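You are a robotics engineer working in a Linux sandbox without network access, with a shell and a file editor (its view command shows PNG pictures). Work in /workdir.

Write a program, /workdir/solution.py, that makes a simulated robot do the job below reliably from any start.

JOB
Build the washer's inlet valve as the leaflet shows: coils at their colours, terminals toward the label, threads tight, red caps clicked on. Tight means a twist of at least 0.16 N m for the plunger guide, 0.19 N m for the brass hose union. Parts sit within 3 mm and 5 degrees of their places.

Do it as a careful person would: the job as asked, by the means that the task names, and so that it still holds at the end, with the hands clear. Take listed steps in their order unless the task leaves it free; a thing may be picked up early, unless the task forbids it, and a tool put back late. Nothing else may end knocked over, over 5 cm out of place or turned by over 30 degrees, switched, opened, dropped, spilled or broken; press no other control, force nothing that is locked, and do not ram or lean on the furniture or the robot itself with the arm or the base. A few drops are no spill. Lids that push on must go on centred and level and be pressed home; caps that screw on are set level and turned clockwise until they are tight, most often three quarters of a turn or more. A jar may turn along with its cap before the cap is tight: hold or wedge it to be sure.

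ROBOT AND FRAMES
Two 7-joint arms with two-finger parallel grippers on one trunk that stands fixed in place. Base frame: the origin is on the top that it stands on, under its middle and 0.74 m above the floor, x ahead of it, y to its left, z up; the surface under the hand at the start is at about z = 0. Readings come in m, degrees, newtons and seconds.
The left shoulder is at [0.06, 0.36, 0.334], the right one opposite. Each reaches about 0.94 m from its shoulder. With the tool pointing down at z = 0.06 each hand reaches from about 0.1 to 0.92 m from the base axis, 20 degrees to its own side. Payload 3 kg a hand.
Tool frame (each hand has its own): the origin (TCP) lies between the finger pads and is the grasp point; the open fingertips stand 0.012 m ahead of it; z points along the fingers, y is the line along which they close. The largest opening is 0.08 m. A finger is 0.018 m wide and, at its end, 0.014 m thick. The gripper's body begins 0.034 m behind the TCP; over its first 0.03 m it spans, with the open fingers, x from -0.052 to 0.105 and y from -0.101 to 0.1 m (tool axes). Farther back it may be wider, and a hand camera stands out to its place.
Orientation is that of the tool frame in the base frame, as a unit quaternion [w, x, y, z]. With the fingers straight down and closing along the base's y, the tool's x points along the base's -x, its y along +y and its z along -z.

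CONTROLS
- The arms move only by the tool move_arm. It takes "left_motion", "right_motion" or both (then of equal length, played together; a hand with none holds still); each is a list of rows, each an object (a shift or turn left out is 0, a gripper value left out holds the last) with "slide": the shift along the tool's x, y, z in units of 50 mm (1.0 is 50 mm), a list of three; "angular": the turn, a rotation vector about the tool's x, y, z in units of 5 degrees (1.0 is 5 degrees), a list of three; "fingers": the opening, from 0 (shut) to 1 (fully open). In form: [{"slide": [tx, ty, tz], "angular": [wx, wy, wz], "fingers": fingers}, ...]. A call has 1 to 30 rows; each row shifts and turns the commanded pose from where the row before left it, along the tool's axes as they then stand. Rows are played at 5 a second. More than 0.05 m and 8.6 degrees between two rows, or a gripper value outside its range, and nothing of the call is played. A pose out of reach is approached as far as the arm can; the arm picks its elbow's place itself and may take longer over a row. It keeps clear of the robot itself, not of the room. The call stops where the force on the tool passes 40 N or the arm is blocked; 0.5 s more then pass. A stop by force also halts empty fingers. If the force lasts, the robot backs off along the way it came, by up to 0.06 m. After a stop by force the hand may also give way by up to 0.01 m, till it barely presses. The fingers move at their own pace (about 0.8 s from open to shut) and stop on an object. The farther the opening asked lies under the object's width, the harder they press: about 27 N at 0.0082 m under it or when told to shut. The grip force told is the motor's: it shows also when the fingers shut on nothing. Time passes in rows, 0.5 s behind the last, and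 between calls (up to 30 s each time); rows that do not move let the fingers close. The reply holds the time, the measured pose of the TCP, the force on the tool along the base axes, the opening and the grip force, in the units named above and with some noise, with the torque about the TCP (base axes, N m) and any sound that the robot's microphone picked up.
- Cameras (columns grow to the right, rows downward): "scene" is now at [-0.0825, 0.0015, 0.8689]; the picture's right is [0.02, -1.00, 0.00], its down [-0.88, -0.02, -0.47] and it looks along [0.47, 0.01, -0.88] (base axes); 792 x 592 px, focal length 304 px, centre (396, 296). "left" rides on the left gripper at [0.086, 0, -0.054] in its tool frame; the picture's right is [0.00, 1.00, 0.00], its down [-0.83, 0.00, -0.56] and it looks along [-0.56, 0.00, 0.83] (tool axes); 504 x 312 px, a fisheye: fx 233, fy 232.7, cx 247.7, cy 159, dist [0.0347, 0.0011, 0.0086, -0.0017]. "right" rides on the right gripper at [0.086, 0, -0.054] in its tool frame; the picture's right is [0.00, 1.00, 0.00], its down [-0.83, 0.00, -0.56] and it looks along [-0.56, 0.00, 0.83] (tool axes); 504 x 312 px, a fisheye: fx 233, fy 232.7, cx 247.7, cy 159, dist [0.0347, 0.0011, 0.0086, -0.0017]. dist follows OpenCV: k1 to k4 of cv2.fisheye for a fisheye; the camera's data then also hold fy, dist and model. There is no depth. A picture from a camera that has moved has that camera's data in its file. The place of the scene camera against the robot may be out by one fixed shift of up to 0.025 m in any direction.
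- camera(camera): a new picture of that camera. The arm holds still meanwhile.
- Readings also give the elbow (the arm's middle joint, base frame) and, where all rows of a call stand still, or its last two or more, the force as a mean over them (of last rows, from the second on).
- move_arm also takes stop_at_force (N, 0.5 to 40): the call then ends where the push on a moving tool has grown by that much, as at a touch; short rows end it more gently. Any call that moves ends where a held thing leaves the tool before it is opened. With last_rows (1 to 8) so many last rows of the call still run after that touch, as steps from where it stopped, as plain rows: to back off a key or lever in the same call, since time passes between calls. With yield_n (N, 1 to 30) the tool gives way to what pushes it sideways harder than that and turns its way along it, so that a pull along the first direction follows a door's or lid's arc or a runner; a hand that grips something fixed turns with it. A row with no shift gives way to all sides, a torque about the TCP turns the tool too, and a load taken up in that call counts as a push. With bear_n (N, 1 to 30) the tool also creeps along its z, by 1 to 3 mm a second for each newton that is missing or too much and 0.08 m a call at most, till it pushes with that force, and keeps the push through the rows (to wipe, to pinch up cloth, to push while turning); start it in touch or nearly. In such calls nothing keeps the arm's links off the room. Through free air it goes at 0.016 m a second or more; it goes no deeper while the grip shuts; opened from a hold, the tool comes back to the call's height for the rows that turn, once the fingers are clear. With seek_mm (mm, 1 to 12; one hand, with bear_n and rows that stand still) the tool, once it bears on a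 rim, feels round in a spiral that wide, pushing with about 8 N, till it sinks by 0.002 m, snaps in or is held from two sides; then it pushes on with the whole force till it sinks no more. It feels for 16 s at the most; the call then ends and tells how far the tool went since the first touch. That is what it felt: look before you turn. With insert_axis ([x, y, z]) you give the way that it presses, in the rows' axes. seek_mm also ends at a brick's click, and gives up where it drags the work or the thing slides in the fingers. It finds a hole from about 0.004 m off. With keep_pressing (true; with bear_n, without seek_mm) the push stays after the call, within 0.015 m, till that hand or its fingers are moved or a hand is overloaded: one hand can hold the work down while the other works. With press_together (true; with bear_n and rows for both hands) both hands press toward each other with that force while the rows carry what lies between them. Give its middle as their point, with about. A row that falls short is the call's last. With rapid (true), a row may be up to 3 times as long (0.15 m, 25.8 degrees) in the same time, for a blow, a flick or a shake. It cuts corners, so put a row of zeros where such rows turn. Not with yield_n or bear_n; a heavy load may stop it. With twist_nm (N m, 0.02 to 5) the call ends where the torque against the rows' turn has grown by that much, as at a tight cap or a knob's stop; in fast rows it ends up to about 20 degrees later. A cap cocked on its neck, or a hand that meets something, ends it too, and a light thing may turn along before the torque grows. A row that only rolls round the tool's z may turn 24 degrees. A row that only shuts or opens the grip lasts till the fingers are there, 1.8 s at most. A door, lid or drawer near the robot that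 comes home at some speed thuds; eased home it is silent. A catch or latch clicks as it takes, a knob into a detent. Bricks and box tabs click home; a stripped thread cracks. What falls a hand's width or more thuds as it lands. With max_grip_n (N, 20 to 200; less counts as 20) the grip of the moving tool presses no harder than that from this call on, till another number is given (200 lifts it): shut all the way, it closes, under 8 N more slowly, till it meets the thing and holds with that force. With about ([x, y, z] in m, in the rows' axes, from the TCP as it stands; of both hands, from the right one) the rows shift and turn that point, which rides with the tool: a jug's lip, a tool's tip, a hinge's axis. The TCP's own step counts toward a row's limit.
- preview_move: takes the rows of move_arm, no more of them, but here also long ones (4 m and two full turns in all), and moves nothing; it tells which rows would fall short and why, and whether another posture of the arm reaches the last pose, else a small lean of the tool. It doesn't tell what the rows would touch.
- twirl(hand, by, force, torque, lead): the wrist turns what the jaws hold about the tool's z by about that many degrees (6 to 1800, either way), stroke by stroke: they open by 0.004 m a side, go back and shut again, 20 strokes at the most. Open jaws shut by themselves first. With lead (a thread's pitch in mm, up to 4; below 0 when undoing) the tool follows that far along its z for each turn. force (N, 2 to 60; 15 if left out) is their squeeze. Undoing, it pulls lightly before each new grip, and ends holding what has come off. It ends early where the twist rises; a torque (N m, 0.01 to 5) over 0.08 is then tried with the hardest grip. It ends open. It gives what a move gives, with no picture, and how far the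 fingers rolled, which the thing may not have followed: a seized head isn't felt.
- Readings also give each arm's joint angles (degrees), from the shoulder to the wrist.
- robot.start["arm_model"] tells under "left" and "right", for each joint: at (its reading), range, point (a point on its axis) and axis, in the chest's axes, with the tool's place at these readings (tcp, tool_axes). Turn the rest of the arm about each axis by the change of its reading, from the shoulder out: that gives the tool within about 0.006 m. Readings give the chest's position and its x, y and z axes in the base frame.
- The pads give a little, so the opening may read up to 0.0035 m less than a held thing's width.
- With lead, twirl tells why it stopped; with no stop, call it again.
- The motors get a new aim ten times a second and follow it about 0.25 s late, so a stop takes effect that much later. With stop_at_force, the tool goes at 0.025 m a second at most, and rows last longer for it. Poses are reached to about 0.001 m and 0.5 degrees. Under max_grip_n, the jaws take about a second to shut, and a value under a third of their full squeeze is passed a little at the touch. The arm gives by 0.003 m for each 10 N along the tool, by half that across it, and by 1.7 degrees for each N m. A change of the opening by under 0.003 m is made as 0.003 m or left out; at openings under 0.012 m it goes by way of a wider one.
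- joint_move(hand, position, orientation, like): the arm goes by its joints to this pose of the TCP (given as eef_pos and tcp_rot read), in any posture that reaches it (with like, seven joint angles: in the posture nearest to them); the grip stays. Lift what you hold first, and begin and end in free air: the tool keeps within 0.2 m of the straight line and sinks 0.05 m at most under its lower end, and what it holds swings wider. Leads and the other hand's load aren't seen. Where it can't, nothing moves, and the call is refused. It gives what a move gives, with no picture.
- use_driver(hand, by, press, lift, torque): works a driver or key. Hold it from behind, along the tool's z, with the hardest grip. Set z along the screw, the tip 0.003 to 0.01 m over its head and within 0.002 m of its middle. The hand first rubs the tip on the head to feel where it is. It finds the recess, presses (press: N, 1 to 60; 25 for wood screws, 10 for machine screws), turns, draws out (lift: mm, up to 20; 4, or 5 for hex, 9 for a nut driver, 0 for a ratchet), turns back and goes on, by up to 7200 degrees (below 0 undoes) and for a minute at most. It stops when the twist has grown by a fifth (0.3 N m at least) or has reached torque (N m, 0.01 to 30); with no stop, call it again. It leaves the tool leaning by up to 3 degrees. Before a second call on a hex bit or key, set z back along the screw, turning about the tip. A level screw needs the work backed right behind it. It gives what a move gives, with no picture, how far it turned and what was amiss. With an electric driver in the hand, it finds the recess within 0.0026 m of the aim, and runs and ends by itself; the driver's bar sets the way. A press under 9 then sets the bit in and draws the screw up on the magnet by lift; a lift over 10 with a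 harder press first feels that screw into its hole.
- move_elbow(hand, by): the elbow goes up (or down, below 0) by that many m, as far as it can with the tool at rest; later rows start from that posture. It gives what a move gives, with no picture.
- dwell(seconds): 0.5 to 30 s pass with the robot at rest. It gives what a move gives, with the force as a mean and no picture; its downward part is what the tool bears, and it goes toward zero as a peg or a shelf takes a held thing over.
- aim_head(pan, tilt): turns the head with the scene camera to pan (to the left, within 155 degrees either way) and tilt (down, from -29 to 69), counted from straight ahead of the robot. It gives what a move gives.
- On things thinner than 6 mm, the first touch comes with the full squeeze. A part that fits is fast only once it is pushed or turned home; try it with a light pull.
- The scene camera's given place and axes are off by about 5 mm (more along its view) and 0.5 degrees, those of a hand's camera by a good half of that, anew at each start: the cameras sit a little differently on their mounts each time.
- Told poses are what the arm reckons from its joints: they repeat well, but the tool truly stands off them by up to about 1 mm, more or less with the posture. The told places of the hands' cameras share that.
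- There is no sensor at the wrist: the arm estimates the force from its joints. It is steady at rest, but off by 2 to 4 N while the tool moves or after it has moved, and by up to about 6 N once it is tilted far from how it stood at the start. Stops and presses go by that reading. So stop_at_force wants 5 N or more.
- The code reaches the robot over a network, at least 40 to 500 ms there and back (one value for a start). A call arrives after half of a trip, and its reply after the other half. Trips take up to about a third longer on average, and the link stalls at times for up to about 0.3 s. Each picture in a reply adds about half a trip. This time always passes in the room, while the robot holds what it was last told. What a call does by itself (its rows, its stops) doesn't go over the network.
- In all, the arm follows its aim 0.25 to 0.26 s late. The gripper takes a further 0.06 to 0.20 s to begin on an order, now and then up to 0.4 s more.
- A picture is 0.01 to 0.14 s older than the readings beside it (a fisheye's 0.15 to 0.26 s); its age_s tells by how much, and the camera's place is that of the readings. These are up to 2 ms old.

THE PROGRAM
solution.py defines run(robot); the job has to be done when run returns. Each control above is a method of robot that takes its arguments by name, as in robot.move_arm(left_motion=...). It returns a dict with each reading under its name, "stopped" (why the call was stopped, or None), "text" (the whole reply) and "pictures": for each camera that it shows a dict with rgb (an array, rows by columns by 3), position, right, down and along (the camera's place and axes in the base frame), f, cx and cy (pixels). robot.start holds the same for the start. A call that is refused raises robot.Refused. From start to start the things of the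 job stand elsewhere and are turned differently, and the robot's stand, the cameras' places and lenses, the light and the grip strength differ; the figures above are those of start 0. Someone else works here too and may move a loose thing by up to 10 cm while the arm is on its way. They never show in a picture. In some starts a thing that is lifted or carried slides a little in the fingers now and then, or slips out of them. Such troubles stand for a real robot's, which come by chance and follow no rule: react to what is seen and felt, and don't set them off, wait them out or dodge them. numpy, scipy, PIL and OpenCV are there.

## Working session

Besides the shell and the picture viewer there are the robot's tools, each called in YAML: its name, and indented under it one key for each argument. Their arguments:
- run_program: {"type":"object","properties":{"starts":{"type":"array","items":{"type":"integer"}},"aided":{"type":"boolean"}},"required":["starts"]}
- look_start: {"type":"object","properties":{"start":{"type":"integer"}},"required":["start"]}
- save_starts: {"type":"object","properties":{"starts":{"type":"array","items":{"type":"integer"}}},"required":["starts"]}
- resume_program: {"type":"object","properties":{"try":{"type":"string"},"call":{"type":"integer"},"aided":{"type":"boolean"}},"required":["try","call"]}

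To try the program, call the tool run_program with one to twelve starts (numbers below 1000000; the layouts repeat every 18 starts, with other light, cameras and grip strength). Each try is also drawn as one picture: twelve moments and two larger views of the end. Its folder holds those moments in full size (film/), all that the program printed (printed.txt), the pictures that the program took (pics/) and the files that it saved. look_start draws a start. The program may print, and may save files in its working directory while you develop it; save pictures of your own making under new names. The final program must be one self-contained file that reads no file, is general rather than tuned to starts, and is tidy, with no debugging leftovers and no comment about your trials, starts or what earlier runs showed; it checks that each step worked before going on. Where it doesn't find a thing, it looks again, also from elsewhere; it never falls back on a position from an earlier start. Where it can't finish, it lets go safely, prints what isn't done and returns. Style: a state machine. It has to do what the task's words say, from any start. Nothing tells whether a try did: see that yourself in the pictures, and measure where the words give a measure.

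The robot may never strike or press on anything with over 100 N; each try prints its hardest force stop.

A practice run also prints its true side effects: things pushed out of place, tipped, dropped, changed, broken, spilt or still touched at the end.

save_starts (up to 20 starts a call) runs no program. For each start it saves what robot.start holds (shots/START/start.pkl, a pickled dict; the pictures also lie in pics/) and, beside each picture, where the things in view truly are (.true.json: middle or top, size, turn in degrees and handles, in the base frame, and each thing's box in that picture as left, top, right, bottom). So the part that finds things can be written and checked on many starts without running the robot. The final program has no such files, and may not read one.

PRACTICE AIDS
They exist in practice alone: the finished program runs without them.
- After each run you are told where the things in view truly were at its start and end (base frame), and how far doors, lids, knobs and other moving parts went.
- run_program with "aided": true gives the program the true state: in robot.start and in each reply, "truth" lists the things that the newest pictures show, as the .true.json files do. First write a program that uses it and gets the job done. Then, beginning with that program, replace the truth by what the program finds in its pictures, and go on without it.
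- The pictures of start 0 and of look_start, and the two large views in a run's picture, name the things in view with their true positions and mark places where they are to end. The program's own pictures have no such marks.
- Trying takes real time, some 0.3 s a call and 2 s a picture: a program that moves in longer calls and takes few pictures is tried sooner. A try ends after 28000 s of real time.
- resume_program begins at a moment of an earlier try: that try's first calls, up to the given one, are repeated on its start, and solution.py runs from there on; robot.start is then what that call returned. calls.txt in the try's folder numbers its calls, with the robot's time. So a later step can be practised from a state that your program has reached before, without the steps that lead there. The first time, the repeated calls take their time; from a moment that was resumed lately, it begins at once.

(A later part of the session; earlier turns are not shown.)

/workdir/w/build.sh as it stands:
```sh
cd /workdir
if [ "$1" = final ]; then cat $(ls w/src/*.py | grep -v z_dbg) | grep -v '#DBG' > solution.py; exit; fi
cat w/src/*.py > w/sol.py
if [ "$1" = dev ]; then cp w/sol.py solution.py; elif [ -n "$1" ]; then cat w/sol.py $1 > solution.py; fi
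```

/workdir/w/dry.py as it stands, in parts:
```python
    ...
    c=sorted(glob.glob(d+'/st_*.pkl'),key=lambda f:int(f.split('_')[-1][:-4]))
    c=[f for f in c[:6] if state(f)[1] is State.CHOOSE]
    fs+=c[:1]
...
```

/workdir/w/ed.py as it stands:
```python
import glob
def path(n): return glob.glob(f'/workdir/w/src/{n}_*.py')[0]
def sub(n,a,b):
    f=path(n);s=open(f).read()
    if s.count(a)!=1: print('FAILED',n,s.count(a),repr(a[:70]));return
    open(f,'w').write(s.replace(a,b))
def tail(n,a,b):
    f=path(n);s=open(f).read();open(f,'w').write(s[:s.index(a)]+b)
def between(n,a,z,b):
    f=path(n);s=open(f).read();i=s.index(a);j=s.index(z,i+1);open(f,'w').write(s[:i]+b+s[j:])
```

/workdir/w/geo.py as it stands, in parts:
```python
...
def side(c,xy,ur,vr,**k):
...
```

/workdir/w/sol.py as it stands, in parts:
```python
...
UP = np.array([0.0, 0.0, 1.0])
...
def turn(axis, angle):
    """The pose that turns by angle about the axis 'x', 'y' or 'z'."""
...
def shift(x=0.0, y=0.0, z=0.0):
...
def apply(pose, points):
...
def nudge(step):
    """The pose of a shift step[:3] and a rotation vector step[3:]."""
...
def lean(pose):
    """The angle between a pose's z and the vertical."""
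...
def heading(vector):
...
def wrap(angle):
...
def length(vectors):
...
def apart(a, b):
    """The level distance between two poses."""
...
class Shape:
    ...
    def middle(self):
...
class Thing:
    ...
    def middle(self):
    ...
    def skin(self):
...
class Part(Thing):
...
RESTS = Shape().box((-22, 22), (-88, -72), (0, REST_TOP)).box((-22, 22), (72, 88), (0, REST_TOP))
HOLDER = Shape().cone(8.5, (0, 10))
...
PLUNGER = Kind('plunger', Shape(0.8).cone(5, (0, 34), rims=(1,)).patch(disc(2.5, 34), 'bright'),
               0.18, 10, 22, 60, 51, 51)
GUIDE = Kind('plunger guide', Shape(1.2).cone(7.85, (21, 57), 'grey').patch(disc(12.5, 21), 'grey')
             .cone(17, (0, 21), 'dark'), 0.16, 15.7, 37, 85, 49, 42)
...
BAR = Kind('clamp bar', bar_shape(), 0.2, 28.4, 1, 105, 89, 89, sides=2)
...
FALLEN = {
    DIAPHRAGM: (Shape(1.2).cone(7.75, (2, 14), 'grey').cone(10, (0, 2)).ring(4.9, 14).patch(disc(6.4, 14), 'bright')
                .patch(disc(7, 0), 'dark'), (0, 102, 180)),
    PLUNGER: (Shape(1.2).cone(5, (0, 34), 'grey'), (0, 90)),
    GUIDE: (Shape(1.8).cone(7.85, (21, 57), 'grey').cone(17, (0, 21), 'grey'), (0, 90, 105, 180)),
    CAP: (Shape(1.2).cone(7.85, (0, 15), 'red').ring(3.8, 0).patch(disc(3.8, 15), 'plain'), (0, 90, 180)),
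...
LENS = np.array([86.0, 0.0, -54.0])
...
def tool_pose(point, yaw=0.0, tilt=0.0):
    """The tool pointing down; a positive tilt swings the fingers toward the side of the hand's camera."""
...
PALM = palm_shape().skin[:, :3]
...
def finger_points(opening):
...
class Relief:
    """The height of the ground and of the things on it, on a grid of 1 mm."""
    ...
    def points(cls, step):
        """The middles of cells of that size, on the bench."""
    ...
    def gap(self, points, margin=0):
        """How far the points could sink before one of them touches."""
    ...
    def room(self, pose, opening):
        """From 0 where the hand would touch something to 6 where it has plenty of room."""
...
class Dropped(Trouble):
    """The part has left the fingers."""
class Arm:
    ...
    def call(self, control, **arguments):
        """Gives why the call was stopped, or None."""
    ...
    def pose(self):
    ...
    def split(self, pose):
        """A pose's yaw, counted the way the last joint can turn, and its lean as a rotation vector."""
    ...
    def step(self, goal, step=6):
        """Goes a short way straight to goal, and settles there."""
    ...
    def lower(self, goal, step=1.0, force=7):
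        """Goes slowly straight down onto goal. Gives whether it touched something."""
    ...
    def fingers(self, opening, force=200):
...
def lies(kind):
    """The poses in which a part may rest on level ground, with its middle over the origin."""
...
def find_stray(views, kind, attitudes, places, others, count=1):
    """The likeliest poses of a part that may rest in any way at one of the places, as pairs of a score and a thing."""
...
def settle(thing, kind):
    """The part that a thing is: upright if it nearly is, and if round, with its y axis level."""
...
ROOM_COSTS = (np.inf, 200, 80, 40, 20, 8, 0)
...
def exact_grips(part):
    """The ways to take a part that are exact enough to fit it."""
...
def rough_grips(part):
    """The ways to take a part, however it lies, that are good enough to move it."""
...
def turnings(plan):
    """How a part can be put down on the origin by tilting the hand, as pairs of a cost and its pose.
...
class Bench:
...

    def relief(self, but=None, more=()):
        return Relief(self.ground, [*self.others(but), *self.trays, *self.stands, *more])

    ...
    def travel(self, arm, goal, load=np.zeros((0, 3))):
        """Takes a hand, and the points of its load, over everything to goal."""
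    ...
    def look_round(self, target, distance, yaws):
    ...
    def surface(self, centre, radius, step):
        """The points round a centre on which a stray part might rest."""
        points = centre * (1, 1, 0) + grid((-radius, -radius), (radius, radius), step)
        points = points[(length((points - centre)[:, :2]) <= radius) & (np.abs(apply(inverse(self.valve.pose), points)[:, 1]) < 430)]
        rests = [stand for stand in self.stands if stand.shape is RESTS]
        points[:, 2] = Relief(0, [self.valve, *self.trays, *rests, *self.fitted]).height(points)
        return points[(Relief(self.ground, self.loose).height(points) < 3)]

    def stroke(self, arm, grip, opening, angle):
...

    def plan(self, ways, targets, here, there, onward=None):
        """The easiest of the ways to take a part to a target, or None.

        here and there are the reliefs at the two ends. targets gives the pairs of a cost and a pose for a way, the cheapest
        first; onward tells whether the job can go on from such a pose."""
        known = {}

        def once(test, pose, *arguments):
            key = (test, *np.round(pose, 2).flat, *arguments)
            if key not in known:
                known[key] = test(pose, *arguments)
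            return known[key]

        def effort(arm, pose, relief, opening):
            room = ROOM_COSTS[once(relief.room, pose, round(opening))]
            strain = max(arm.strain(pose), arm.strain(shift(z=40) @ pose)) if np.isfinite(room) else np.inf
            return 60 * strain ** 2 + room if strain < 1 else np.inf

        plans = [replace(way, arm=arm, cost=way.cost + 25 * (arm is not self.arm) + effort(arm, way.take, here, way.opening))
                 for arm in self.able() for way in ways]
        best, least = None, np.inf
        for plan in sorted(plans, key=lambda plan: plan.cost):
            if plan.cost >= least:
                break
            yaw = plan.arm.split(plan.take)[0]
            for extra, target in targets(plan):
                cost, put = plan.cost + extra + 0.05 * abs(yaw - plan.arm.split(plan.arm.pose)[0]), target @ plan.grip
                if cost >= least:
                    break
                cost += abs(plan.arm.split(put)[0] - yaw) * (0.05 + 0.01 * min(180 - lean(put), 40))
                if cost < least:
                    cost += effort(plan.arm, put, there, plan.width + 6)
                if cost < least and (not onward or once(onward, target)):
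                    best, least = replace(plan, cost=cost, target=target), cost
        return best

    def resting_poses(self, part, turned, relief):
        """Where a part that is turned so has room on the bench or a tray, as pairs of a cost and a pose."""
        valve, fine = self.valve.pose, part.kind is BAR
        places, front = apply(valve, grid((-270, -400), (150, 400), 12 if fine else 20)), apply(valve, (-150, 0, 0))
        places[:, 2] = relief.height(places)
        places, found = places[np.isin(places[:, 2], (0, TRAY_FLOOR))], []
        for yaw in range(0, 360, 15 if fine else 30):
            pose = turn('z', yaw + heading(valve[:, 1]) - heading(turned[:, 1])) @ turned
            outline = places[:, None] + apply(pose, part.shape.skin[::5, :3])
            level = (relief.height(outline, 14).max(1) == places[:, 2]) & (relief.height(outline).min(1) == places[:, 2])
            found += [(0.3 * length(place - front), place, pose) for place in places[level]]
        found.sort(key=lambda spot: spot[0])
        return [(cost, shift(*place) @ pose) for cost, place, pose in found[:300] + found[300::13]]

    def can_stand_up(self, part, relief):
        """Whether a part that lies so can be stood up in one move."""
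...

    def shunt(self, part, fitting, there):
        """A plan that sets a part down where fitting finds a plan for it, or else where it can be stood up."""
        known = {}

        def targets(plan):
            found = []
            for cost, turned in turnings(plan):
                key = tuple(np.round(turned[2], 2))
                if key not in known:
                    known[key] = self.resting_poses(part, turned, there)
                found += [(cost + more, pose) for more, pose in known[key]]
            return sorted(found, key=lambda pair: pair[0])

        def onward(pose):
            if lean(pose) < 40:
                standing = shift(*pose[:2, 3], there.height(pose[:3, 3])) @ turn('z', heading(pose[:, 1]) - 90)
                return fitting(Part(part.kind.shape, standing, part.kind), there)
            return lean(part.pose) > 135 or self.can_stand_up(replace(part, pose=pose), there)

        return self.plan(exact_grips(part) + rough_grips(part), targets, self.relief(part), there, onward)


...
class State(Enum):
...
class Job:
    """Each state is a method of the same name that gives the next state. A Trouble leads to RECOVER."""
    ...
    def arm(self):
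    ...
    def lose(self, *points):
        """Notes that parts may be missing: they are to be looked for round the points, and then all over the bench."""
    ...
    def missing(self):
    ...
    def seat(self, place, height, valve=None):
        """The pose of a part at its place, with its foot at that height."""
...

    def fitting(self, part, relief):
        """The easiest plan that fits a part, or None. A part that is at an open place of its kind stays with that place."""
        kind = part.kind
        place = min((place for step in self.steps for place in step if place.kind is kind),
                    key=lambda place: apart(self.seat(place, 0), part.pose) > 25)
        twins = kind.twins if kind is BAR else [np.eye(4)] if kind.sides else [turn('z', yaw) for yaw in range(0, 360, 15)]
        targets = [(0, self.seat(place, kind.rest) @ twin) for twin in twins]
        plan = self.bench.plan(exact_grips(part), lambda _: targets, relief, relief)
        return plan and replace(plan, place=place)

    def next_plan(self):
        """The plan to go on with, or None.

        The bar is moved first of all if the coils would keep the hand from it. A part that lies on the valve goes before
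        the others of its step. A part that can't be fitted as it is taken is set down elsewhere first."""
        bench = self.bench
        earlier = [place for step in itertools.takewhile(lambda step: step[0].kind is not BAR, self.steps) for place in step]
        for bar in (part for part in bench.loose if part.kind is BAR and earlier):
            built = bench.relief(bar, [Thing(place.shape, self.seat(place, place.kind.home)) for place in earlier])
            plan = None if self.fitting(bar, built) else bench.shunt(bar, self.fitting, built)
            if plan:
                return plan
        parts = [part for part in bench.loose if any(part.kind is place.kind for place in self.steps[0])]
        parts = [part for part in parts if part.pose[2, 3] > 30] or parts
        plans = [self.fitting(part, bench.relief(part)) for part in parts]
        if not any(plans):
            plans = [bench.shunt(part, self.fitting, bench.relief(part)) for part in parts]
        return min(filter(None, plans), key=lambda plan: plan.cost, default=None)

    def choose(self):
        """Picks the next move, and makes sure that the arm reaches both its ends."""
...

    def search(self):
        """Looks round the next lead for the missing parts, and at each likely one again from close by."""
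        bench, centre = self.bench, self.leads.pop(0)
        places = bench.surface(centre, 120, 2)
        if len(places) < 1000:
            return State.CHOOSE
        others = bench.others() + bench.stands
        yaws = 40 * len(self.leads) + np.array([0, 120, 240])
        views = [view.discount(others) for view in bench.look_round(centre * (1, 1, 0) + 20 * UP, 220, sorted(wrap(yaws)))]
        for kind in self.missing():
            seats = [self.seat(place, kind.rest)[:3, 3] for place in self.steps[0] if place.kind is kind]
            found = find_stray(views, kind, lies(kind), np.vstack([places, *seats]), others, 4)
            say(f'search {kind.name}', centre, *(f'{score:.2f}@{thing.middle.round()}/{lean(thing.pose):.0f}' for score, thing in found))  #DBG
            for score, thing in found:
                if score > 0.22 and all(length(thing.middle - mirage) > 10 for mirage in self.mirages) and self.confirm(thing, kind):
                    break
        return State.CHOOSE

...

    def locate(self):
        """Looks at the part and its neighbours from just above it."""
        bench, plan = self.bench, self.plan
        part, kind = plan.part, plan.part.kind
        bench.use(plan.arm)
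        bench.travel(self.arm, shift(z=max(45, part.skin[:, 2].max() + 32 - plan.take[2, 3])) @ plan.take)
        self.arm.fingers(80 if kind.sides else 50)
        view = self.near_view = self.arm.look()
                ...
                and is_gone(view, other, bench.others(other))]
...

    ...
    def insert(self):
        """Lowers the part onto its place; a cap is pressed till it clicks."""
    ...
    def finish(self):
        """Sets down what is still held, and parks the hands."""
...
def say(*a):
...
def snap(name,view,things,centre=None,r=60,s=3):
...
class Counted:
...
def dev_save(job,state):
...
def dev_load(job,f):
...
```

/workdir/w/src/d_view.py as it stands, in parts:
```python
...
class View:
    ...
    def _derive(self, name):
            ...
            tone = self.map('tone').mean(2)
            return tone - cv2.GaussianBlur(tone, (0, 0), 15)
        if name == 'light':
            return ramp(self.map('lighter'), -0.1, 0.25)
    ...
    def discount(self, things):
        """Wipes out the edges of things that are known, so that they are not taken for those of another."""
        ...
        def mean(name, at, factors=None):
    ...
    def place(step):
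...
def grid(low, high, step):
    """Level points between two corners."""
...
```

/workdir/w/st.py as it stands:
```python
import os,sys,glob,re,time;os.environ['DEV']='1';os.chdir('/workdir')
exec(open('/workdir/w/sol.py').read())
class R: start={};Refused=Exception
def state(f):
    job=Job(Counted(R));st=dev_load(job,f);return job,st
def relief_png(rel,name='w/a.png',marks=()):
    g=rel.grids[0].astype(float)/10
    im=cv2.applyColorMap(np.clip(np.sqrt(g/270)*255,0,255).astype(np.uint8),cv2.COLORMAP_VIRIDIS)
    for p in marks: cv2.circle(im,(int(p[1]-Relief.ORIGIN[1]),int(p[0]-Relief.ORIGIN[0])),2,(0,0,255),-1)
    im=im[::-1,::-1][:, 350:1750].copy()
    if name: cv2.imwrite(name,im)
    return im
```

```bash
cd /workdir/w; python3 - <<'E'
from ed import *
sub('c',"'dark'), (0, 102, 180)),","'dark'), (0, 20, 102, 180)),")
sub('h','''        rests = [stand for stand in self.stands if stand.shape is RESTS]
        points[:, 2] = Relief(0, [self.valve, *self.trays, *rests, *self.fitted]).height(points)
        return points[(Relief(self.ground, self.loose).height(points) < 3)]
''','''        rests, holders = ([stand for stand in self.stands if stand.shape is shape] for shape in (RESTS, HOLDER))
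        points[:, 2] = Relief(0, [self.valve, *self.trays, *rests, *self.fitted]).height(points)
        return points[Relief(self.ground, self.loose + holders).height(points, 4) < 3]
''')
sub('h','''        first; onward tells whether the job can go on from such a pose."""''','''        first; onward gives the cost of going on from such a pose."""''')
between('h','        known = {}\n\n        def once','        plans = [replace(way','''        rooms = {}

        def effort(arm, pose, relief, opening):
            key = (*np.round(pose, 2).flat, opening)
            if key not in rooms:
                rooms[key] = ROOM_COSTS[relief.room(pose, round(opening))]
            strain = max(arm.strain(pose), arm.strain(shift(z=40) @ pose)) if np.isfinite(rooms[key]) else np.inf
            return 60 * strain ** 2 + rooms[key] if strain < 1 else np.inf

''')
sub('h','''                if cost < least and (not onward or once(onward, target)):
''','''                if cost < least and onward:
                    cost += onward(target)
                if cost < least:
''')
sub('h','''        places, front = apply(valve, grid((-270, -400), (150, 400), 12 if fine else 20)), apply(valve, (-150, 0, 0))
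''','''        places, front = apply(valve, grid((-240, -400), (150, 400), 12 if fine else 20)), apply(valve, (-150, 0, 0))
''')
sub('h',"(0.3 * length(place - front), place, pose)","(0.25 * length(place - front), place, pose)")
tail('h','    def shunt(self','''    def shunt(self, part, fitting):
        """A plan that sets a part down where fitting finds a plan for it, or else where it can be stood up."""
        kind, relief, spots = part.kind, self.relief(part), {}

        def targets(plan):
            found = []
            for cost, turned in turnings(plan):
                key = tuple(np.round(turned[2], 2))
                if key not in spots:
                    spots[key] = self.resting_poses(part, turned, relief)
                found += [(cost + more, pose) for more, pose in spots[key]]
            return sorted(found, key=lambda pair: pair[0])

        @functools.lru_cache(maxsize=None)
        def from_standing(x, y, yaw):
            plan = fitting(Part(kind.shape, shift(x, y, relief.height(np.array([x, y]))) @ turn('z', yaw), kind))
            return plan.cost if plan else np.inf

        def onward(pose):
            if lean(pose) < 40:
                return from_standing(*np.round(apply(pose, part.shape.middle)[:2]), round(heading(pose[:, 1]) - 90) * bool(kind.sides))
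            return 200 if lean(part.pose) > 135 or self.can_stand_up(replace(part, pose=pose), relief) else np.inf

        return self.plan(exact_grips(part) + rough_grips(part), targets, relief, onward)
''')
sub('h','def plan(self, ways, targets, here, there, onward=None):','def plan(self, ways, targets, relief, onward=None):')
sub('h','''        here and there are the reliefs at the two ends. targets gives the pairs of a cost and a pose for a way, the cheapest
        first; onward gives the cost of going on from such a pose."""''','''        targets gives the pairs of a cost and a pose for a way, the cheapest first; onward the cost of going on from there."""''')
sub('h','def effort(arm, pose, relief, opening):','def effort(arm, pose, opening):')
sub('h','effort(arm, way.take, here, way.opening)','effort(arm, way.take, way.opening)')
sub('h','effort(plan.arm, put, there, plan.width + 6)','effort(plan.arm, put, plan.width + 6)')
sub('h',"np.round(apply(pose, part.shape.middle)[:2])","np.round(apply(pose, (0, 0, part.shape.middle[2]))[:2])")
sub('i','lambda _: targets, relief, relief)','lambda _: targets, relief)')
between('i','        earlier = [place for step in itertools','        return min(filter(None','''        earlier = [place for step in itertools.takewhile(lambda step: step[0].kind is not BAR, self.steps) for place in step]
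        for bar in (part for part in bench.loose if part.kind is BAR and earlier):
            left = [part for part in bench.loose if part is not bar and all(part.kind is not place.kind for place in earlier)]
            built = [Thing(place.shape, self.seat(place, place.kind.home)) for place in earlier]
            later = Relief(bench.ground, [bench.valve, *bench.trays, *bench.stands, *bench.fitted, *left, *built])
            plan = None if self.fitting(later, bar) else bench.shunt(bar, functools.partial(self.fitting, later))
            if plan:
                return plan
        parts = [part for part in bench.loose if any(part.kind is place.kind for place in self.steps[0])]
        parts = [part for part in parts if part.pose[2, 3] > 30] or parts
        plans = [self.fitting(bench.relief(part), part) for part in parts]
        if not any(plans):
            plans = [bench.shunt(part, functools.partial(self.fitting, bench.relief(part))) for part in parts]
''')
sub('i','def fitting(self, part, relief):','def fitting(self, relief, part):')
sub('h','''    def relief(self, but=None, more=()):
        return Relief(self.ground, [*self.others(but), *self.trays, *self.stands, *more])''','''    def relief(self, but=None):
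        return Relief(self.ground, [*self.others(but), *self.trays, *self.stands])''')
between('i','    def search(self)','    def locate(self)','''    def haunts(self, kind, centre, radius, step):
        """Where round a centre a stray part may have its foot: on any surface, in a holder, or part way into its seat."""
        nooks = [self.seat(place, height)[:3, 3] + offset for place in self.steps[0] if place.kind is kind
                 for height in np.arange(kind.rest, kind.entry, 3) for offset in grid((-4, -4), (4, 4), 2)]
        nooks += [stand.pose[:3, 3] for stand in self.bench.stands if stand.shape is HOLDER and kind is PLUNGER
                  and all(apart(stand.pose, part.pose) > 5 for part in self.bench.loose)]
        return np.vstack([self.bench.surface(centre, radius, step), *(nook for nook in nooks if length((nook - centre)[:2]) < radius)])

    def search(self):
        """Looks round the next lead for the missing parts, and at each likely one again from close by."""
        bench, centre = self.bench, self.leads.pop(0)
        if len(bench.surface(centre, 120, 10)) < 40:
            return State.CHOOSE
        others = bench.others() + bench.stands
        yaws = sorted(wrap(40 * len(self.leads) + np.array([0, 120, 240])))
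        views = [view.discount(others) for view in bench.look_round(centre * (1, 1, 0) + 20 * UP, 220, yaws)]
        for kind in self.missing():
            found = find_stray(views, kind, lies(kind), self.haunts(kind, centre, 120, 2), others, 5)
            say(f'search {kind.name}', centre, *(f'{score:.2f}@{thing.middle.round()}/{lean(thing.pose):.0f}' for score, thing in found))  #DBG
            found = [thing for score, thing in found if score > 0.17 and all(length(thing.middle - point) > 10 for point in self.mirages)]
            any(self.confirm(thing, kind) for thing in found[:3])
        return State.CHOOSE

    def confirm(self, thing, kind):
        """Looks at a thing from both its ends and from the side. Gives whether it is a part of that kind, which is noted."""
        bench = self.bench
        others = bench.others() + bench.stands
        yaws = sorted(wrap(heading(thing.pose[:, 2]) + np.array([0, 90, 180])))
        views = [view.discount(others) for view in bench.look_round(thing.middle, 200 if kind is BAR else 120, yaws)]
        foot = np.array([*thing.middle[:2], thing.skin[:, 2].min()])
        places = np.vstack([foot + grid((-3, -3), (3, 3), 1), self.haunts(kind, foot, 6, 1)])
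        ends = [thing.pose, thing.pose @ shift(z=thing.shape.height) @ turn('x', 180)][:2 if kind.shape.cones else 1]
        groups = [[shift(*-foot) @ pose] for pose in ends] + [list(group) for _, group in itertools.groupby(lies(kind), lambda pose: round(lean(pose)))]
        found = [pair for group in groups for pair in find_stray(views, kind, group, places, others)]
        score, thing = max(found, key=lambda pair: pair[0], default=(0, None))
        say('   confirm', *(f'{score:.2f}@{thing.middle.round(1)}/{lean(thing.pose):.0f}' for score, thing in found))  #DBG
        [snap('confirm', view, [thing], thing.middle, 60, 2) for view in views if thing]  #DBG
        if score > 0.3:
            bench.loose.append(settle(thing, kind))
        return score > 0.3

''')
sub('i','''            found = [thing for score, thing in found if score > 0.17 and all(length(thing.middle - point) > 10 for point in self.mirages)]
            any(self.confirm(thing, kind) for thing in found[:3])
''','''            found = [thing for score, thing in found if score > 0.17 and all(length(thing.middle - point) > 10 for point in self.mirages)]
            for thing in found[:3]:
                if self.confirm(thing, kind):
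                    break
''')
E
sed -i 's/if state(f)\[1\] is State.CHOOSE/if state(f)[0].steps/' dry.py; cat e_fall.txt | tail -n +14; cd ..; bash w/build.sh;OMP_NUM_THREADS=1 timeout 550 python3 w/dry.py runs/041_start2[0-3]
```

```text
041_start20 valve -50: | clamp bar/r c38 t-0 a0 >[208. -18.] | diaphragm/l c146 t32 | diaphragm/l c170 t47 (32s)
041_start21 valve -100: | clamp bar/r c84 t-0 a14 >[209. -44.] | diaphragm/l c173 t40 | reen coil/r c154 t40 a0 >[151. -60.] (68s)
041_start22 valve -0: | clamp bar/l c157 t-0 a-14 >[195.  20.] | diaphragm/l c134 t40 | reen coil/r c185 t47 a0 >[ 288. -203.] (41s)
041_start23 valve 0: | clamp bar/l c126 t-0 a-7 >[208. -27.] | diaphragm/l c161 t40 | reen coil/r c141 t40 a0 >[170.  61.] (37s)
```

```bash
cd /workdir; ps aux | grep e_fall | head -3 | cut -c1-150; tail -n +13 w/e_fall.txt
```

```text
5.6   flow limiter   tilt   0 dist   1 rank 0 score 0.48 err 0.9 lean 0 | false  | 15s
16.1  hose union     tilt   0 dist  10 rank 0 score 0.46 err 0.9 lean 1 | false  | 197s
12.9  plunger        tilt  90 dist  74 rank 0 score 0.39 err 1.6 lean 90 | false 0.25[-89, -3, 28] | 23s
12.11 plunger        tilt  90 dist  59 rank 0 score 0.23 err 1.1 lean 85 | false  | 26s
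12.13 plunger        tilt   0 dist   1 rank 0 score 0.31 err 1.0 lean 3 | false 0.28[-118, 311, 9] 0.28[-210, 285, 9] | 18s
16.7  plunger        tilt  90 dist 155 rank 2 score 0.25 err 1.9 lean 89 | false 0.31[-142, 150, 17] 0.29[-149, 159, 10] | 9s
16.10 plunger        tilt  90 dist  21 rank 0 score 0.37 err 2.1 lean 90 | false  | 14s
2.11  plunger        tilt  90 dist  75 rank 0 score 0.41 err 1.8 lean 92 | false  | 14s
2.13  plunger        tilt   0 dist   1 MISSED [231. 172.  21.] | false 0.26[-181, 328, 9] | 24s
2.15  plunger        tilt   0 dist  20 rank 0 score 0.31 err 1.1 lean 1 | false  | 23s
5.7   plunger        tilt  90 dist  80 rank 0 score 0.37 err 1.1 lean 91 | false 0.28[-88, -52, 26] | 41s
5.12  plunger        tilt  90 dist  25 rank 0 score 0.27 err 0.9 lean 90 | false  | 24s
5.14  plunger        tilt  90 dist  42 rank 0 score 0.45 err 2.5 lean 88 | false 0.44[-77, -51, 17] | 23s
```

```bash
cd /workdir; pkill -f e_fall; tail -n +26 w/e_fall.txt; cat > w/r_res.py <<'E'
BARS={0:(482,-1),6:(465,13),7:(471,53),9:(461,37),11:(474,-2),13:(468,38),14:(461,6),17:(460,17)}
TESTS={0:['diaphragm','plunger'],6:['red cap','plunger guide'],7:['plunger','flow limiter'],9:['strainer','blue coil'],11:['diaphragm','hose union'],13:['plunger','red cap'],14:['plunger guide','clamp bar'],17:['flow limiter','diaphragm']}
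def spin(job,state,stop):
    while state is not State.DONE and not stop(state):
        dev_save(job,state)
        try: state=getattr(job,state.name.lower())()
        except (Trouble,job.robot.Refused) as t:
            say(f'!! {state.name}: {t}');job.tries+=1
            if isinstance(t,Dropped) and job.hold is not None: job.hold=None;job.lose(job.arm.pose[:3,3])
            state=State.RECOVER if job.tries<job.TRIES else State.DONE
        if state is State.FINISH: return state
    return state
def truth(job,kind,near):
    t=job.arm.reading.get('truth') or []
    t=[o for o in t if kind.name.split()[-1] in o['name'] and ('guide' in o['name'])==(kind is GUIDE)]
    say('   TRUTH',[(np.round(np.array(o['centre'])*1000),o['yaw'],o['tilt']) for o in sorted(t,key=lambda o:length(np.array(o['centre'][:2])*1000-near[:2]))[:3]])
def run(robot):
    robot=Counted(robot);job=Job(robot);b=job.bench
    spin(job,State.FIND_VALVE,lambda s:s is State.CHOOSE);dev_save(job,State.CHOOSE)
    bar=[p for p in b.loose if p.kind is BAR][0]
    lay=min(BARS,key=lambda k:length(bar.pose[:2,3]-BARS[k]));say('layout',lay)
    rng=np.random.default_rng(lay+SEED);allp=[p for s in job.steps for p in s]
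    look=Arm.look
    for name in TESTS[lay]:
        place=[p for p in allp if p.kind.name==name][int(rng.integers(sum(p.kind.name==name for p in allp)))];kind=place.kind
        every=b.loose+[s for s in b.stands if isinstance(s,Part)]
        part=max((p for p in every if p.kind is kind),key=lambda p:p.pose[0,3])
        b.stands=[s for s in b.stands if not isinstance(s,Part)]+[p for p in every if p is not part];b.loose=[part]
        job.steps=[[place]];job.tries=0;job.leads=[];job.mirages=[]
        say('#### test',name)
        spin(job,State.CHOOSE,lambda s:s in(State.INSERT,State.SET_DOWN))
        if job.hold is None: continue
        arm=job.arm;share=rng.uniform(0.1,0.75);p=job.origin[:3,3]*(1-share)+job.seat(place,0)[:3,3]*share
        load=apply(job.hold,kind.shape.skin[:,:3]);rel=b.relief()
        yaw=arm.split(arm.pose)[0]
        goal=tool_pose((p[0],p[1],200),yaw,0 if kind is BAR else 52)
        goal=shift(z=18-rel.gap(apply(goal,np.vstack([PALM,finger_points(30),load])),9))@goal
        try: b.travel(arm,goal,load)
        except Trouble as t: say('no tilt',t)
        job.hold=None;arm.fingers(70);say('dropped at',arm.pose[:3,3]);job.lose(arm.pose[:3,3]);arm.call('dwell',seconds=3)
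        t0=_os.times()[4];state=State.RECOVER
        while state not in (State.DONE,State.FINISH):
            was=state;n=[0]
            def once(s): n[0]+=1;return n[0]>1
            state=spin(job,state,once)
            if was is State.SEARCH: truth(job,kind,arm.pose[:3,3])
            if state is State.LOCATE and job.plan.place: break
            if _os.times()[4]-t0>520: break
        say('#### result',name,state.name,f'{_os.times()[4]-t0:.0f}s')
        if job.hold is not None: job.finish()
SEED=0
E
bash w/build.sh w/r_res.py
```

```text
(no output)
```

run_program:
  starts: [0,6,7,9]
  aided: true

```text
start 0: the program crashed; ended at 98 s after 50 calls; force stops 0; side effects: none; picture: runs/042_start0/film.png
truly, at the start (base frame, m): rubber diaphragm middle [0.28, 0.278, 0.011], turned 78.0 degrees; steel plunger middle [0.286, 0.209, 0.021], turned 78.0 degrees; blue coil middle [0.334, -0.267, 0.017], turned -90.0 degrees; rubber diaphragm middle [0.325, 0.269, 0.011], turned 78.0 degrees; steel plunger middle [0.335, 0.199, 0.021], turned 78.0 degrees; yellow coil middle [0.41, -0.275, 0.017], turned -104.0 degrees; rubber diaphragm middle [0.37, 0.26, 0.011], turned 78.0 degrees; steel plunger middle [0.384, 0.189, 0.021], turned 78.0 degrees; green coil middle [0.259, -0.256, 0.017], turned -94.0 degrees; clamp bar middle [0.482, -0.001, 0.017], turned -87.0 degrees; flow limiter middle [0.422, 0.249, 0.017], turned 78.0 degrees; mesh strainer middle [0.453, 0.175, 0.015], turned 78.0 degrees; plunger guide middle [0.264, -0.191, 0.033], turned 82.0 degrees; plunger guide middle [0.329, -0.199, 0.033], turned 82.0 degrees; plunger guide middle [0.395, -0.208, 0.033], turned 82.0 degrees; push cap middle [0.462, -0.217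, 0.012], turned 82.0 degrees
truly, at the end (base frame, m): rubber diaphragm middle [0.28, 0.278, 0.011], turned 78.0 degrees; steel plunger middle [0.286, 0.209, 0.021], turned 78.0 degrees; blue coil middle [0.334, -0.267, 0.017], turned -90.0 degrees; rubber diaphragm middle [0.325, 0.269, 0.011], turned 78.0 degrees; steel plunger middle [0.335, 0.199, 0.021], turned 78.0 degrees; yellow coil middle [0.41, -0.275, 0.017], turned -104.0 degrees; rubber diaphragm middle [0.37, 0.26, 0.011], turned 78.0 degrees; steel plunger middle [0.384, 0.189, 0.021], turned 78.0 degrees; green coil middle [0.259, -0.256, 0.017], turned -94.0 degrees; clamp bar middle [0.482, -0.001, 0.017], turned -87.0 degrees; flow limiter middle [0.422, 0.249, 0.017], turned 78.0 degrees; mesh strainer middle [0.453, 0.175, 0.015], turned 78.0 degrees; plunger guide middle [0.264, -0.191, 0.033], turned 82.0 degrees; plunger guide middle [0.329, -0.199, 0.033], turned 82.0 degrees; plunger guide middle [0.395, -0.208, 0.033], turned 82.0 degrees; push cap middle [0.462, -0.217, 0.012], turned 82.0 degrees
Traceback (most recent call last):
  File "solution.py", line 1928, in run
    spin(job,State.FIND_VALVE,lambda s:s is State.CHOOSE);dev_save(job,State.CHOOSE)
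                                                          ~~~~~~~~^^^^^^^^^^^^^^^^^^
  File "solution.py", line 1887, in dev_save
    P(open(f'st_{job.robot.n}.pkl','wb')).dump((state.name,job.robot.n,d));job.bench.views=views;job.bench.ground=g
    ~~~~~~~~~~~~~~~~~~~~~~~~~~~~~~~~~~~~~~~~~~^^^^^^^^^^^^^^^^^^^^^^^^^^^^
_pickle.PicklingError: Can't pickle <enum 'State'>: import of module '<run_path>' failed

start 6: the program crashed; ended at 109 s after 48 calls; force stops 0; side effects: none; picture: runs/042_start6/film.png
truly, at the start (base frame, m): rubber diaphragm middle [0.249, 0.27, 0.011], turned 93.0 degrees; steel plunger middle [0.272, 0.205, 0.021], turned 93.0 degrees; blue coil middle [0.362, -0.297, 0.017], turned -70.0 degrees; rubber diaphragm middle [0.295, 0.272, 0.011], turned 93.0 degrees; yellow coil middle [0.436, -0.28, 0.017], turned -84.0 degrees; rubber diaphragm middle [0.341, 0.274, 0.011], turned 93.0 degrees; steel plunger middle [0.372, 0.21, 0.021], turned 93.0 degrees; green coil middle [0.287, -0.312, 0.017], turned -74.0 degrees; clamp bar middle [0.465, 0.013, 0.017], turned -93.0 degrees; flow limiter middle [0.394, 0.277, 0.017], turned 93.0 degrees; mesh strainer middle [0.442, 0.213, 0.015], turned 93.0 degrees; plunger guide middle [0.27, -0.249, 0.033], turned 102.0 degrees; plunger guide middle [0.335, -0.235, 0.033], turned 102.0 degrees; plunger guide middle [0.399, -0.222, 0.033], turned 102.0 degrees; push cap middle [0.466, -0.208, 0.012], turned 102.0 degrees; push cap middle [0.486, -0.265, 0.012], turned 102.0 degrees
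truly, at the end (base frame, m): blue coil middle [0.362, -0.297, 0.017], turned -70.0 degrees; yellow coil middle [0.436, -0.28, 0.017], turned -84.0 degrees; green coil middle [0.287, -0.312, 0.017], turned -74.0 degrees; clamp bar middle [0.465, 0.013, 0.017], turned -93.0 degrees; plunger guide middle [0.27, -0.249, 0.033], turned 102.0 degrees; plunger guide middle [0.327, -0.264, 0.033], turned 102.0 degrees; plunger guide middle [0.399, -0.222, 0.033], turned 102.0 degrees; push cap middle [0.466, -0.208, 0.012], turned 102.0 degrees; push cap middle [0.486, -0.265, 0.012], turned 102.0 degrees; grey coil tray middle [0.37, -0.264, 0.006], turned -78.0 degrees; bar rest middle [0.465, 0.013, 0.007], turned -93.0 degrees; inlet valve leaflet middle [0.636, 0.021, 0.133], turned -90.0 degrees
Traceback (most recent call last):
  File "solution.py", line 1928, in run
    spin(job,State.FIND_VALVE,lambda s:s is State.CHOOSE);dev_save(job,State.CHOOSE)
                                                          ~~~~~~~~^^^^^^^^^^^^^^^^^^
  File "solution.py", line 1887, in dev_save
    P(open(f'st_{job.robot.n}.pkl','wb')).dump((state.name,job.robot.n,d));job.bench.views=views;job.bench.ground=g
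    ~~~~~~~~~~~~~~~~~~~~~~~~~~~~~~~~~~~~~~~~~~^^^^^^^^^^^^^^^^^^^^^^^^^^^^
_pickle.PicklingError: Can't pickle <enum 'State'>: import of module '<run_path>' failed

start 7: the program crashed; ended at 100 s after 48 calls; force stops 0; side effects: none; picture: runs/042_start7/film.png
truly, at the start (base frame, m): rubber diaphragm middle [0.179, 0.256, 0.011], turned 90.0 degrees; steel plunger middle [0.2, 0.19, 0.021], turned 90.0 degrees; blue coil middle [0.347, -0.285, 0.017], turned -64.0 degrees; rubber diaphragm middle [0.225, 0.256, 0.011], turned 90.0 degrees; steel plunger middle [0.25, 0.19, 0.021], turned 90.0 degrees; yellow coil middle [0.418, -0.26, 0.017], turned -78.0 degrees; rubber diaphragm middle [0.271, 0.256, 0.011], turned 90.0 degrees; steel plunger middle [0.3, 0.19, 0.021], turned 90.0 degrees; green coil middle [0.274, -0.308, 0.017], turned -68.0 degrees; clamp bar middle [0.471, 0.053, 0.017], turned -82.0 degrees; flow limiter middle [0.324, 0.257, 0.017], turned 90.0 degrees; mesh strainer middle [0.37, 0.191, 0.015], turned 90.0 degrees; plunger guide middle [0.251, -0.247, 0.033], turned 108.0 degrees; plunger guide middle [0.313, -0.226, 0.033], turned 108.0 degrees; plunger guide middle [0.376, -0.206, 0.033], turned 108.0 degrees; push cap middle [0.441, -0.185, 0.012], turned 108.0 degrees
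truly, at the end (base frame, m): rubber diaphragm middle [0.179, 0.256, 0.011], turned 90.0 degrees; steel plunger middle [0.2, 0.19, 0.021], turned 90.0 degrees; blue coil middle [0.347, -0.285, 0.017], turned -64.0 degrees; rubber diaphragm middle [0.225, 0.256, 0.011], turned 90.0 degrees; steel plunger middle [0.25, 0.19, 0.021], turned 90.0 degrees; yellow coil middle [0.418, -0.26, 0.017], turned -78.0 degrees; rubber diaphragm middle [0.271, 0.256, 0.011], turned 90.0 degrees; steel plunger middle [0.3, 0.19, 0.021], turned 90.0 degrees; green coil middle [0.274, -0.308, 0.017], turned -68.0 degrees; clamp bar middle [0.471, 0.053, 0.017], turned -82.0 degrees; flow limiter middle [0.324, 0.257, 0.017], turned 90.0 degrees; mesh strainer middle [0.37, 0.191, 0.015], turned 90.0 degrees; plunger guide middle [0.251, -0.247, 0.033], turned 108.0 degrees; plunger guide middle [0.313, -0.226, 0.033], turned 108.0 degrees; plunger guide middle [0.376, -0.206, 0.033], turned 108.0 degrees; push cap middle [0.441, -0.185, 0.012], turned 108.0 degrees
Traceback (most recent call last):
  File "solution.py", line 1928, in run
    spin(job,State.FIND_VALVE,lambda s:s is State.CHOOSE);dev_save(job,State.CHOOSE)
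                                                          ~~~~~~~~^^^^^^^^^^^^^^^^^^
  File "solution.py", line 1887, in dev_save
    P(open(f'st_{job.robot.n}.pkl','wb')).dump((state.name,job.robot.n,d));job.bench.views=views;job.bench.ground=g
    ~~~~~~~~~~~~~~~~~~~~~~~~~~~~~~~~~~~~~~~~~~^^^^^^^^^^^^^^^^^^^^^^^^^^^^
_pickle.PicklingError: Can't pickle <enum 'State'>: import of module '<run_path>' failed

start 9: the program crashed; ended at 116 s after 49 calls; force stops 0; side effects: none; picture: runs/042_start9/film.png
truly, at the start (base frame, m): rubber diaphragm middle [0.155, 0.25, 0.011], turned 94.0 degrees; blue coil middle [0.276, -0.274, 0.017], turned -75.0 degrees; rubber diaphragm middle [0.201, 0.253, 0.011], turned 94.0 degrees; yellow coil middle [0.351, -0.262, 0.017], turned -89.0 degrees; rubber diaphragm middle [0.247, 0.256, 0.011], turned 94.0 degrees; green coil middle [0.201, -0.283, 0.017], turned -79.0 degrees; clamp bar middle [0.461, 0.037, 0.017], turned -87.0 degrees; flow limiter middle [0.299, 0.26, 0.017], turned 94.0 degrees; mesh strainer middle [0.349, 0.197, 0.015], turned 94.0 degrees; plunger guide middle [0.189, -0.218, 0.033], turned 97.0 degrees; plunger guide middle [0.254, -0.21, 0.033], turned 97.0 degrees; plunger guide middle [0.32, -0.202, 0.033], turned 97.0 degrees; push cap middle [0.387, -0.193, 0.012], turned 97.0 degrees; push cap middle [0.403, -0.252, 0.012], turned 97.0 degrees; brass hose union middle [0.351, 0.263, 0.032], turned 94.0 degrees; inlet valve leaflet middle [0.619, 0.085, 0.133], turned -88.0 degrees
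truly, at the end (base frame, m): rubber diaphragm middle [0.155, 0.25, 0.011], turned 94.0 degrees; blue coil middle [0.276, -0.274, 0.017], turned -75.0 degrees; rubber diaphragm middle [0.201, 0.253, 0.011], turned 94.0 degrees; yellow coil middle [0.351, -0.262, 0.017], turned -89.0 degrees; rubber diaphragm middle [0.247, 0.256, 0.011], turned 94.0 degrees; green coil middle [0.201, -0.283, 0.017], turned -79.0 degrees; clamp bar middle [0.461, 0.037, 0.017], turned -87.0 degrees; flow limiter middle [0.299, 0.26, 0.017], turned 94.0 degrees; mesh strainer middle [0.349, 0.197, 0.015], turned 94.0 degrees; plunger guide middle [0.189, -0.218, 0.033], turned 97.0 degrees; plunger guide middle [0.254, -0.21, 0.033], turned 97.0 degrees; plunger guide middle [0.32, -0.202, 0.033], turned 97.0 degrees; push cap middle [0.387, -0.193, 0.012], turned 97.0 degrees; push cap middle [0.403, -0.252, 0.012], turned 97.0 degrees; brass hose union middle [0.351, 0.263, 0.032], turned 94.0 degrees; grey coil tray middle [0.287, -0.241, 0.006], turned -83.0 degrees
Traceback (most recent call last):
  File "solution.py", line 1928, in run
    spin(job,State.FIND_VALVE,lambda s:s is State.CHOOSE);dev_save(job,State.CHOOSE)
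                                                          ~~~~~~~~^^^^^^^^^^^^^^^^^^
  File "solution.py", line 1887, in dev_save
    P(open(f'st_{job.robot.n}.pkl','wb')).dump((state.name,job.robot.n,d));job.bench.views=views;job.bench.ground=g
    ~~~~~~~~~~~~~~~~~~~~~~~~~~~~~~~~~~~~~~~~~~^^^^^^^^^^^^^^^^^^^^^^^^^^^^
_pickle.PicklingError: Can't pickle <enum 'State'>: import of module '<run_path>' failed
```

```bash
cd /workdir; python3 - <<'E'
import sys;sys.path.insert(0,'w')
from ed import *
sub('z',"    return t\ndef dev_save","    t.update({'S'+s.name:s for s in State});t.update({k.name+' fallen':v[0] for k,v in FALLEN.items() if v[0] is not k.shape})\n    return t\ndef dev_save")
E
bash w/build.sh; cat > w/mock.py <<'E'
exec(open('/workdir/w/st.py').read())
import pickle
S=pickle.load(open('shots/4/start.pkl','rb'))
class Fake:
    class Refused(Exception): pass
    def __init__(s): s.start=S;s.r=dict(S);s.r['stopped']=None;s.r['heard']='snap'
    def pose(s,h):
        w,x,y,z=s.r[h+'_tcp_rot'];p=shift(*np.array(s.r[h+'_eef_pos'])*1000);p[:3,:3]=Rotation.from_quat([x,y,z,w]).as_matrix();return p
    def move_arm(s,**k):
        s.r=dict(s.r);s.r['stopped']='the torque grew' if 'twist_nm' in k else None
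        for h in('left','right'):
            for row in k.get(h+'_motion',[]):
                assert length(row.get('slide',[0]))<=1.001 and length(row.get('angular',[0]))<=(1.72 if length(row.get('angular',[0,0])[:2])>1e-3 else 4.8),row
                p=s.pose(h)@nudge([*np.array(row.get('slide',[0,0,0]))*50,*np.array(row.get('angular',[0,0,0]))*5])
                s.r[h+'_eef_pos']=p[:3,3]/1000;x,y,z,w=Rotation.from_matrix(p[:3,:3]).as_quat();s.r[h+'_tcp_rot']=[w,x,y,z]
                if 'fingers' in row:
                    o=row['fingers']*80;W=J.plan.width if J.plan else 0;s.r[h+'_gripper_width']=max(o,W)/1000;s.r[h+'_grasp_force']=20*(o<W)
        return s.r
    def preview_move(s,**k): return {'every row is in reach':1,'text':''}
    def dwell(s,**k): return s.r
    def joint_move(s,**k): return s.r
    def camera(s,camera):
        p=dict(S['pictures'][camera]);T=s.pose(camera);p['position']=apply(T,LENS)/1000
        for k,v in(('right',[0,1,0]),('down',[-.83,0,-.56]),('along',[-.56,0,.83])): p[k]=T[:3,:3]@v
        return {'pictures':{camera:p}}
F=Fake();J=Job(Counted(F));dev_load(J,sys.argv[1])
for a in J.bench.arms:
    a.reading=F.r
    if a.mount is None: a.mount=np.eye(4);a.valve=J.bench.valve.pose
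J.__dict__.update(leads=[],mirages=[],tries=0,resume=State.CHOOSE)
dev_save=lambda *a:None;snap=lambda *a:None;dev_resume=lambda j,s:State.CHOOSE
_spot,_stray=spot,find_stray;TRUE={}
def spot(views,shape,att,places,count=1,others=(),twins=(np.eye(4),),spread=None):
    _spot(views,shape,att[:2],places[::9],1,others,twins,spread);return [(0.9,Thing(shape,shift(*places.mean(0))@att[0]))]
def find_stray(views,kind,att,places,others,count=1):
    _spot(views,FALLEN[kind][0],att[:2],places[::9],1,others,spread=(2,2,2,5,5,8));return [(0.9,Thing(FALLEN[kind][0],TRUE[kind]))]
rate_edges=lambda *a:0.9;fit=lambda *a,**k:None;fit_height=lambda *a:None;is_gone=lambda *a:False
_sd=Job.set_down
def sd(self):
    s=_sd(self);p=self.plan.part;TRUE[p.kind]=p.pose if lean(p.pose)>40 else shift(*p.pose[:2,3])@turn('z',heading(p.pose[:,1])-90);return s
Job.set_down=sd
drops=dict(x.split(':') for x in sys.argv[2:]);_carry=Job.carry
def carry(self,t):
    k=self.plan.part.kind
    if k.name in drops:
        x,y,tilt,yaw=eval(drops.pop(k.name));p=np.array([x,y,0.]);p[2]=Relief(0,[J.bench.valve,*J.bench.trays]).height(p)
        TRUE[k]=shift(*p)@turn('z',yaw)@min(lies(k),key=lambda q:abs(lean(q)-tilt));raise Dropped('mock')
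    _carry(self,t)
Job.carry=carry
_say=say;t0=time.time()
say=lambda *a:_say(f'{time.time()-t0:.0f}s',*a) if a[0].startswith(('==','!!')) and (a[0].startswith('!!') or 'lean 0>0' not in a[4]) else None
J.run()
E
OMP_NUM_THREADS=1 timeout 560 python3 w/mock.py runs/041_start22/st_49.pkl "diaphragm:300,160,102,40" "plunger:300,60,90,10" "plunger guide:330,-150,105,200" "blue coil:300,-60,90,30" 2>&1 | cut -c1-200 > w/m1.txt & OMP_NUM_THREADS=1 timeout 560 python3 w/mock.py runs/041_start21/st_49.pkl "clamp bar:440,-90,25,0" "red cap:290,-190,180,10" "flow limiter:330,-20,90,100" "strainer:200,100,101,0" "hose union:300,0,103,0" 2>&1 | cut -c1-200 > w/m2.txt; wait; cat w/m1.txt w/m2.txt
```

```text
INSERT: mock
4s !! INSERT: mock
Traceback (most recent call last):
  File "/workdir/w/mock.py", line 52, in <module>
    J.run()
    ~~~~~^^
  File "<string>", line 1390, in run
  File "<string>", line 1693, in insert
TypeError: <lambda>() got an unexpected keyword argument 's'
SET_DOWN: mock
7s !! SET_DOWN: mock
Traceback (most recent call last):
  File "/workdir/w/mock.py", line 52, in <module>
    J.run()
    ~~~~~^^
  File "<string>", line 1390, in run
  File "<string>", line 1693, in insert
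TypeError: <lambda>() got an unexpected keyword argument 's'
```

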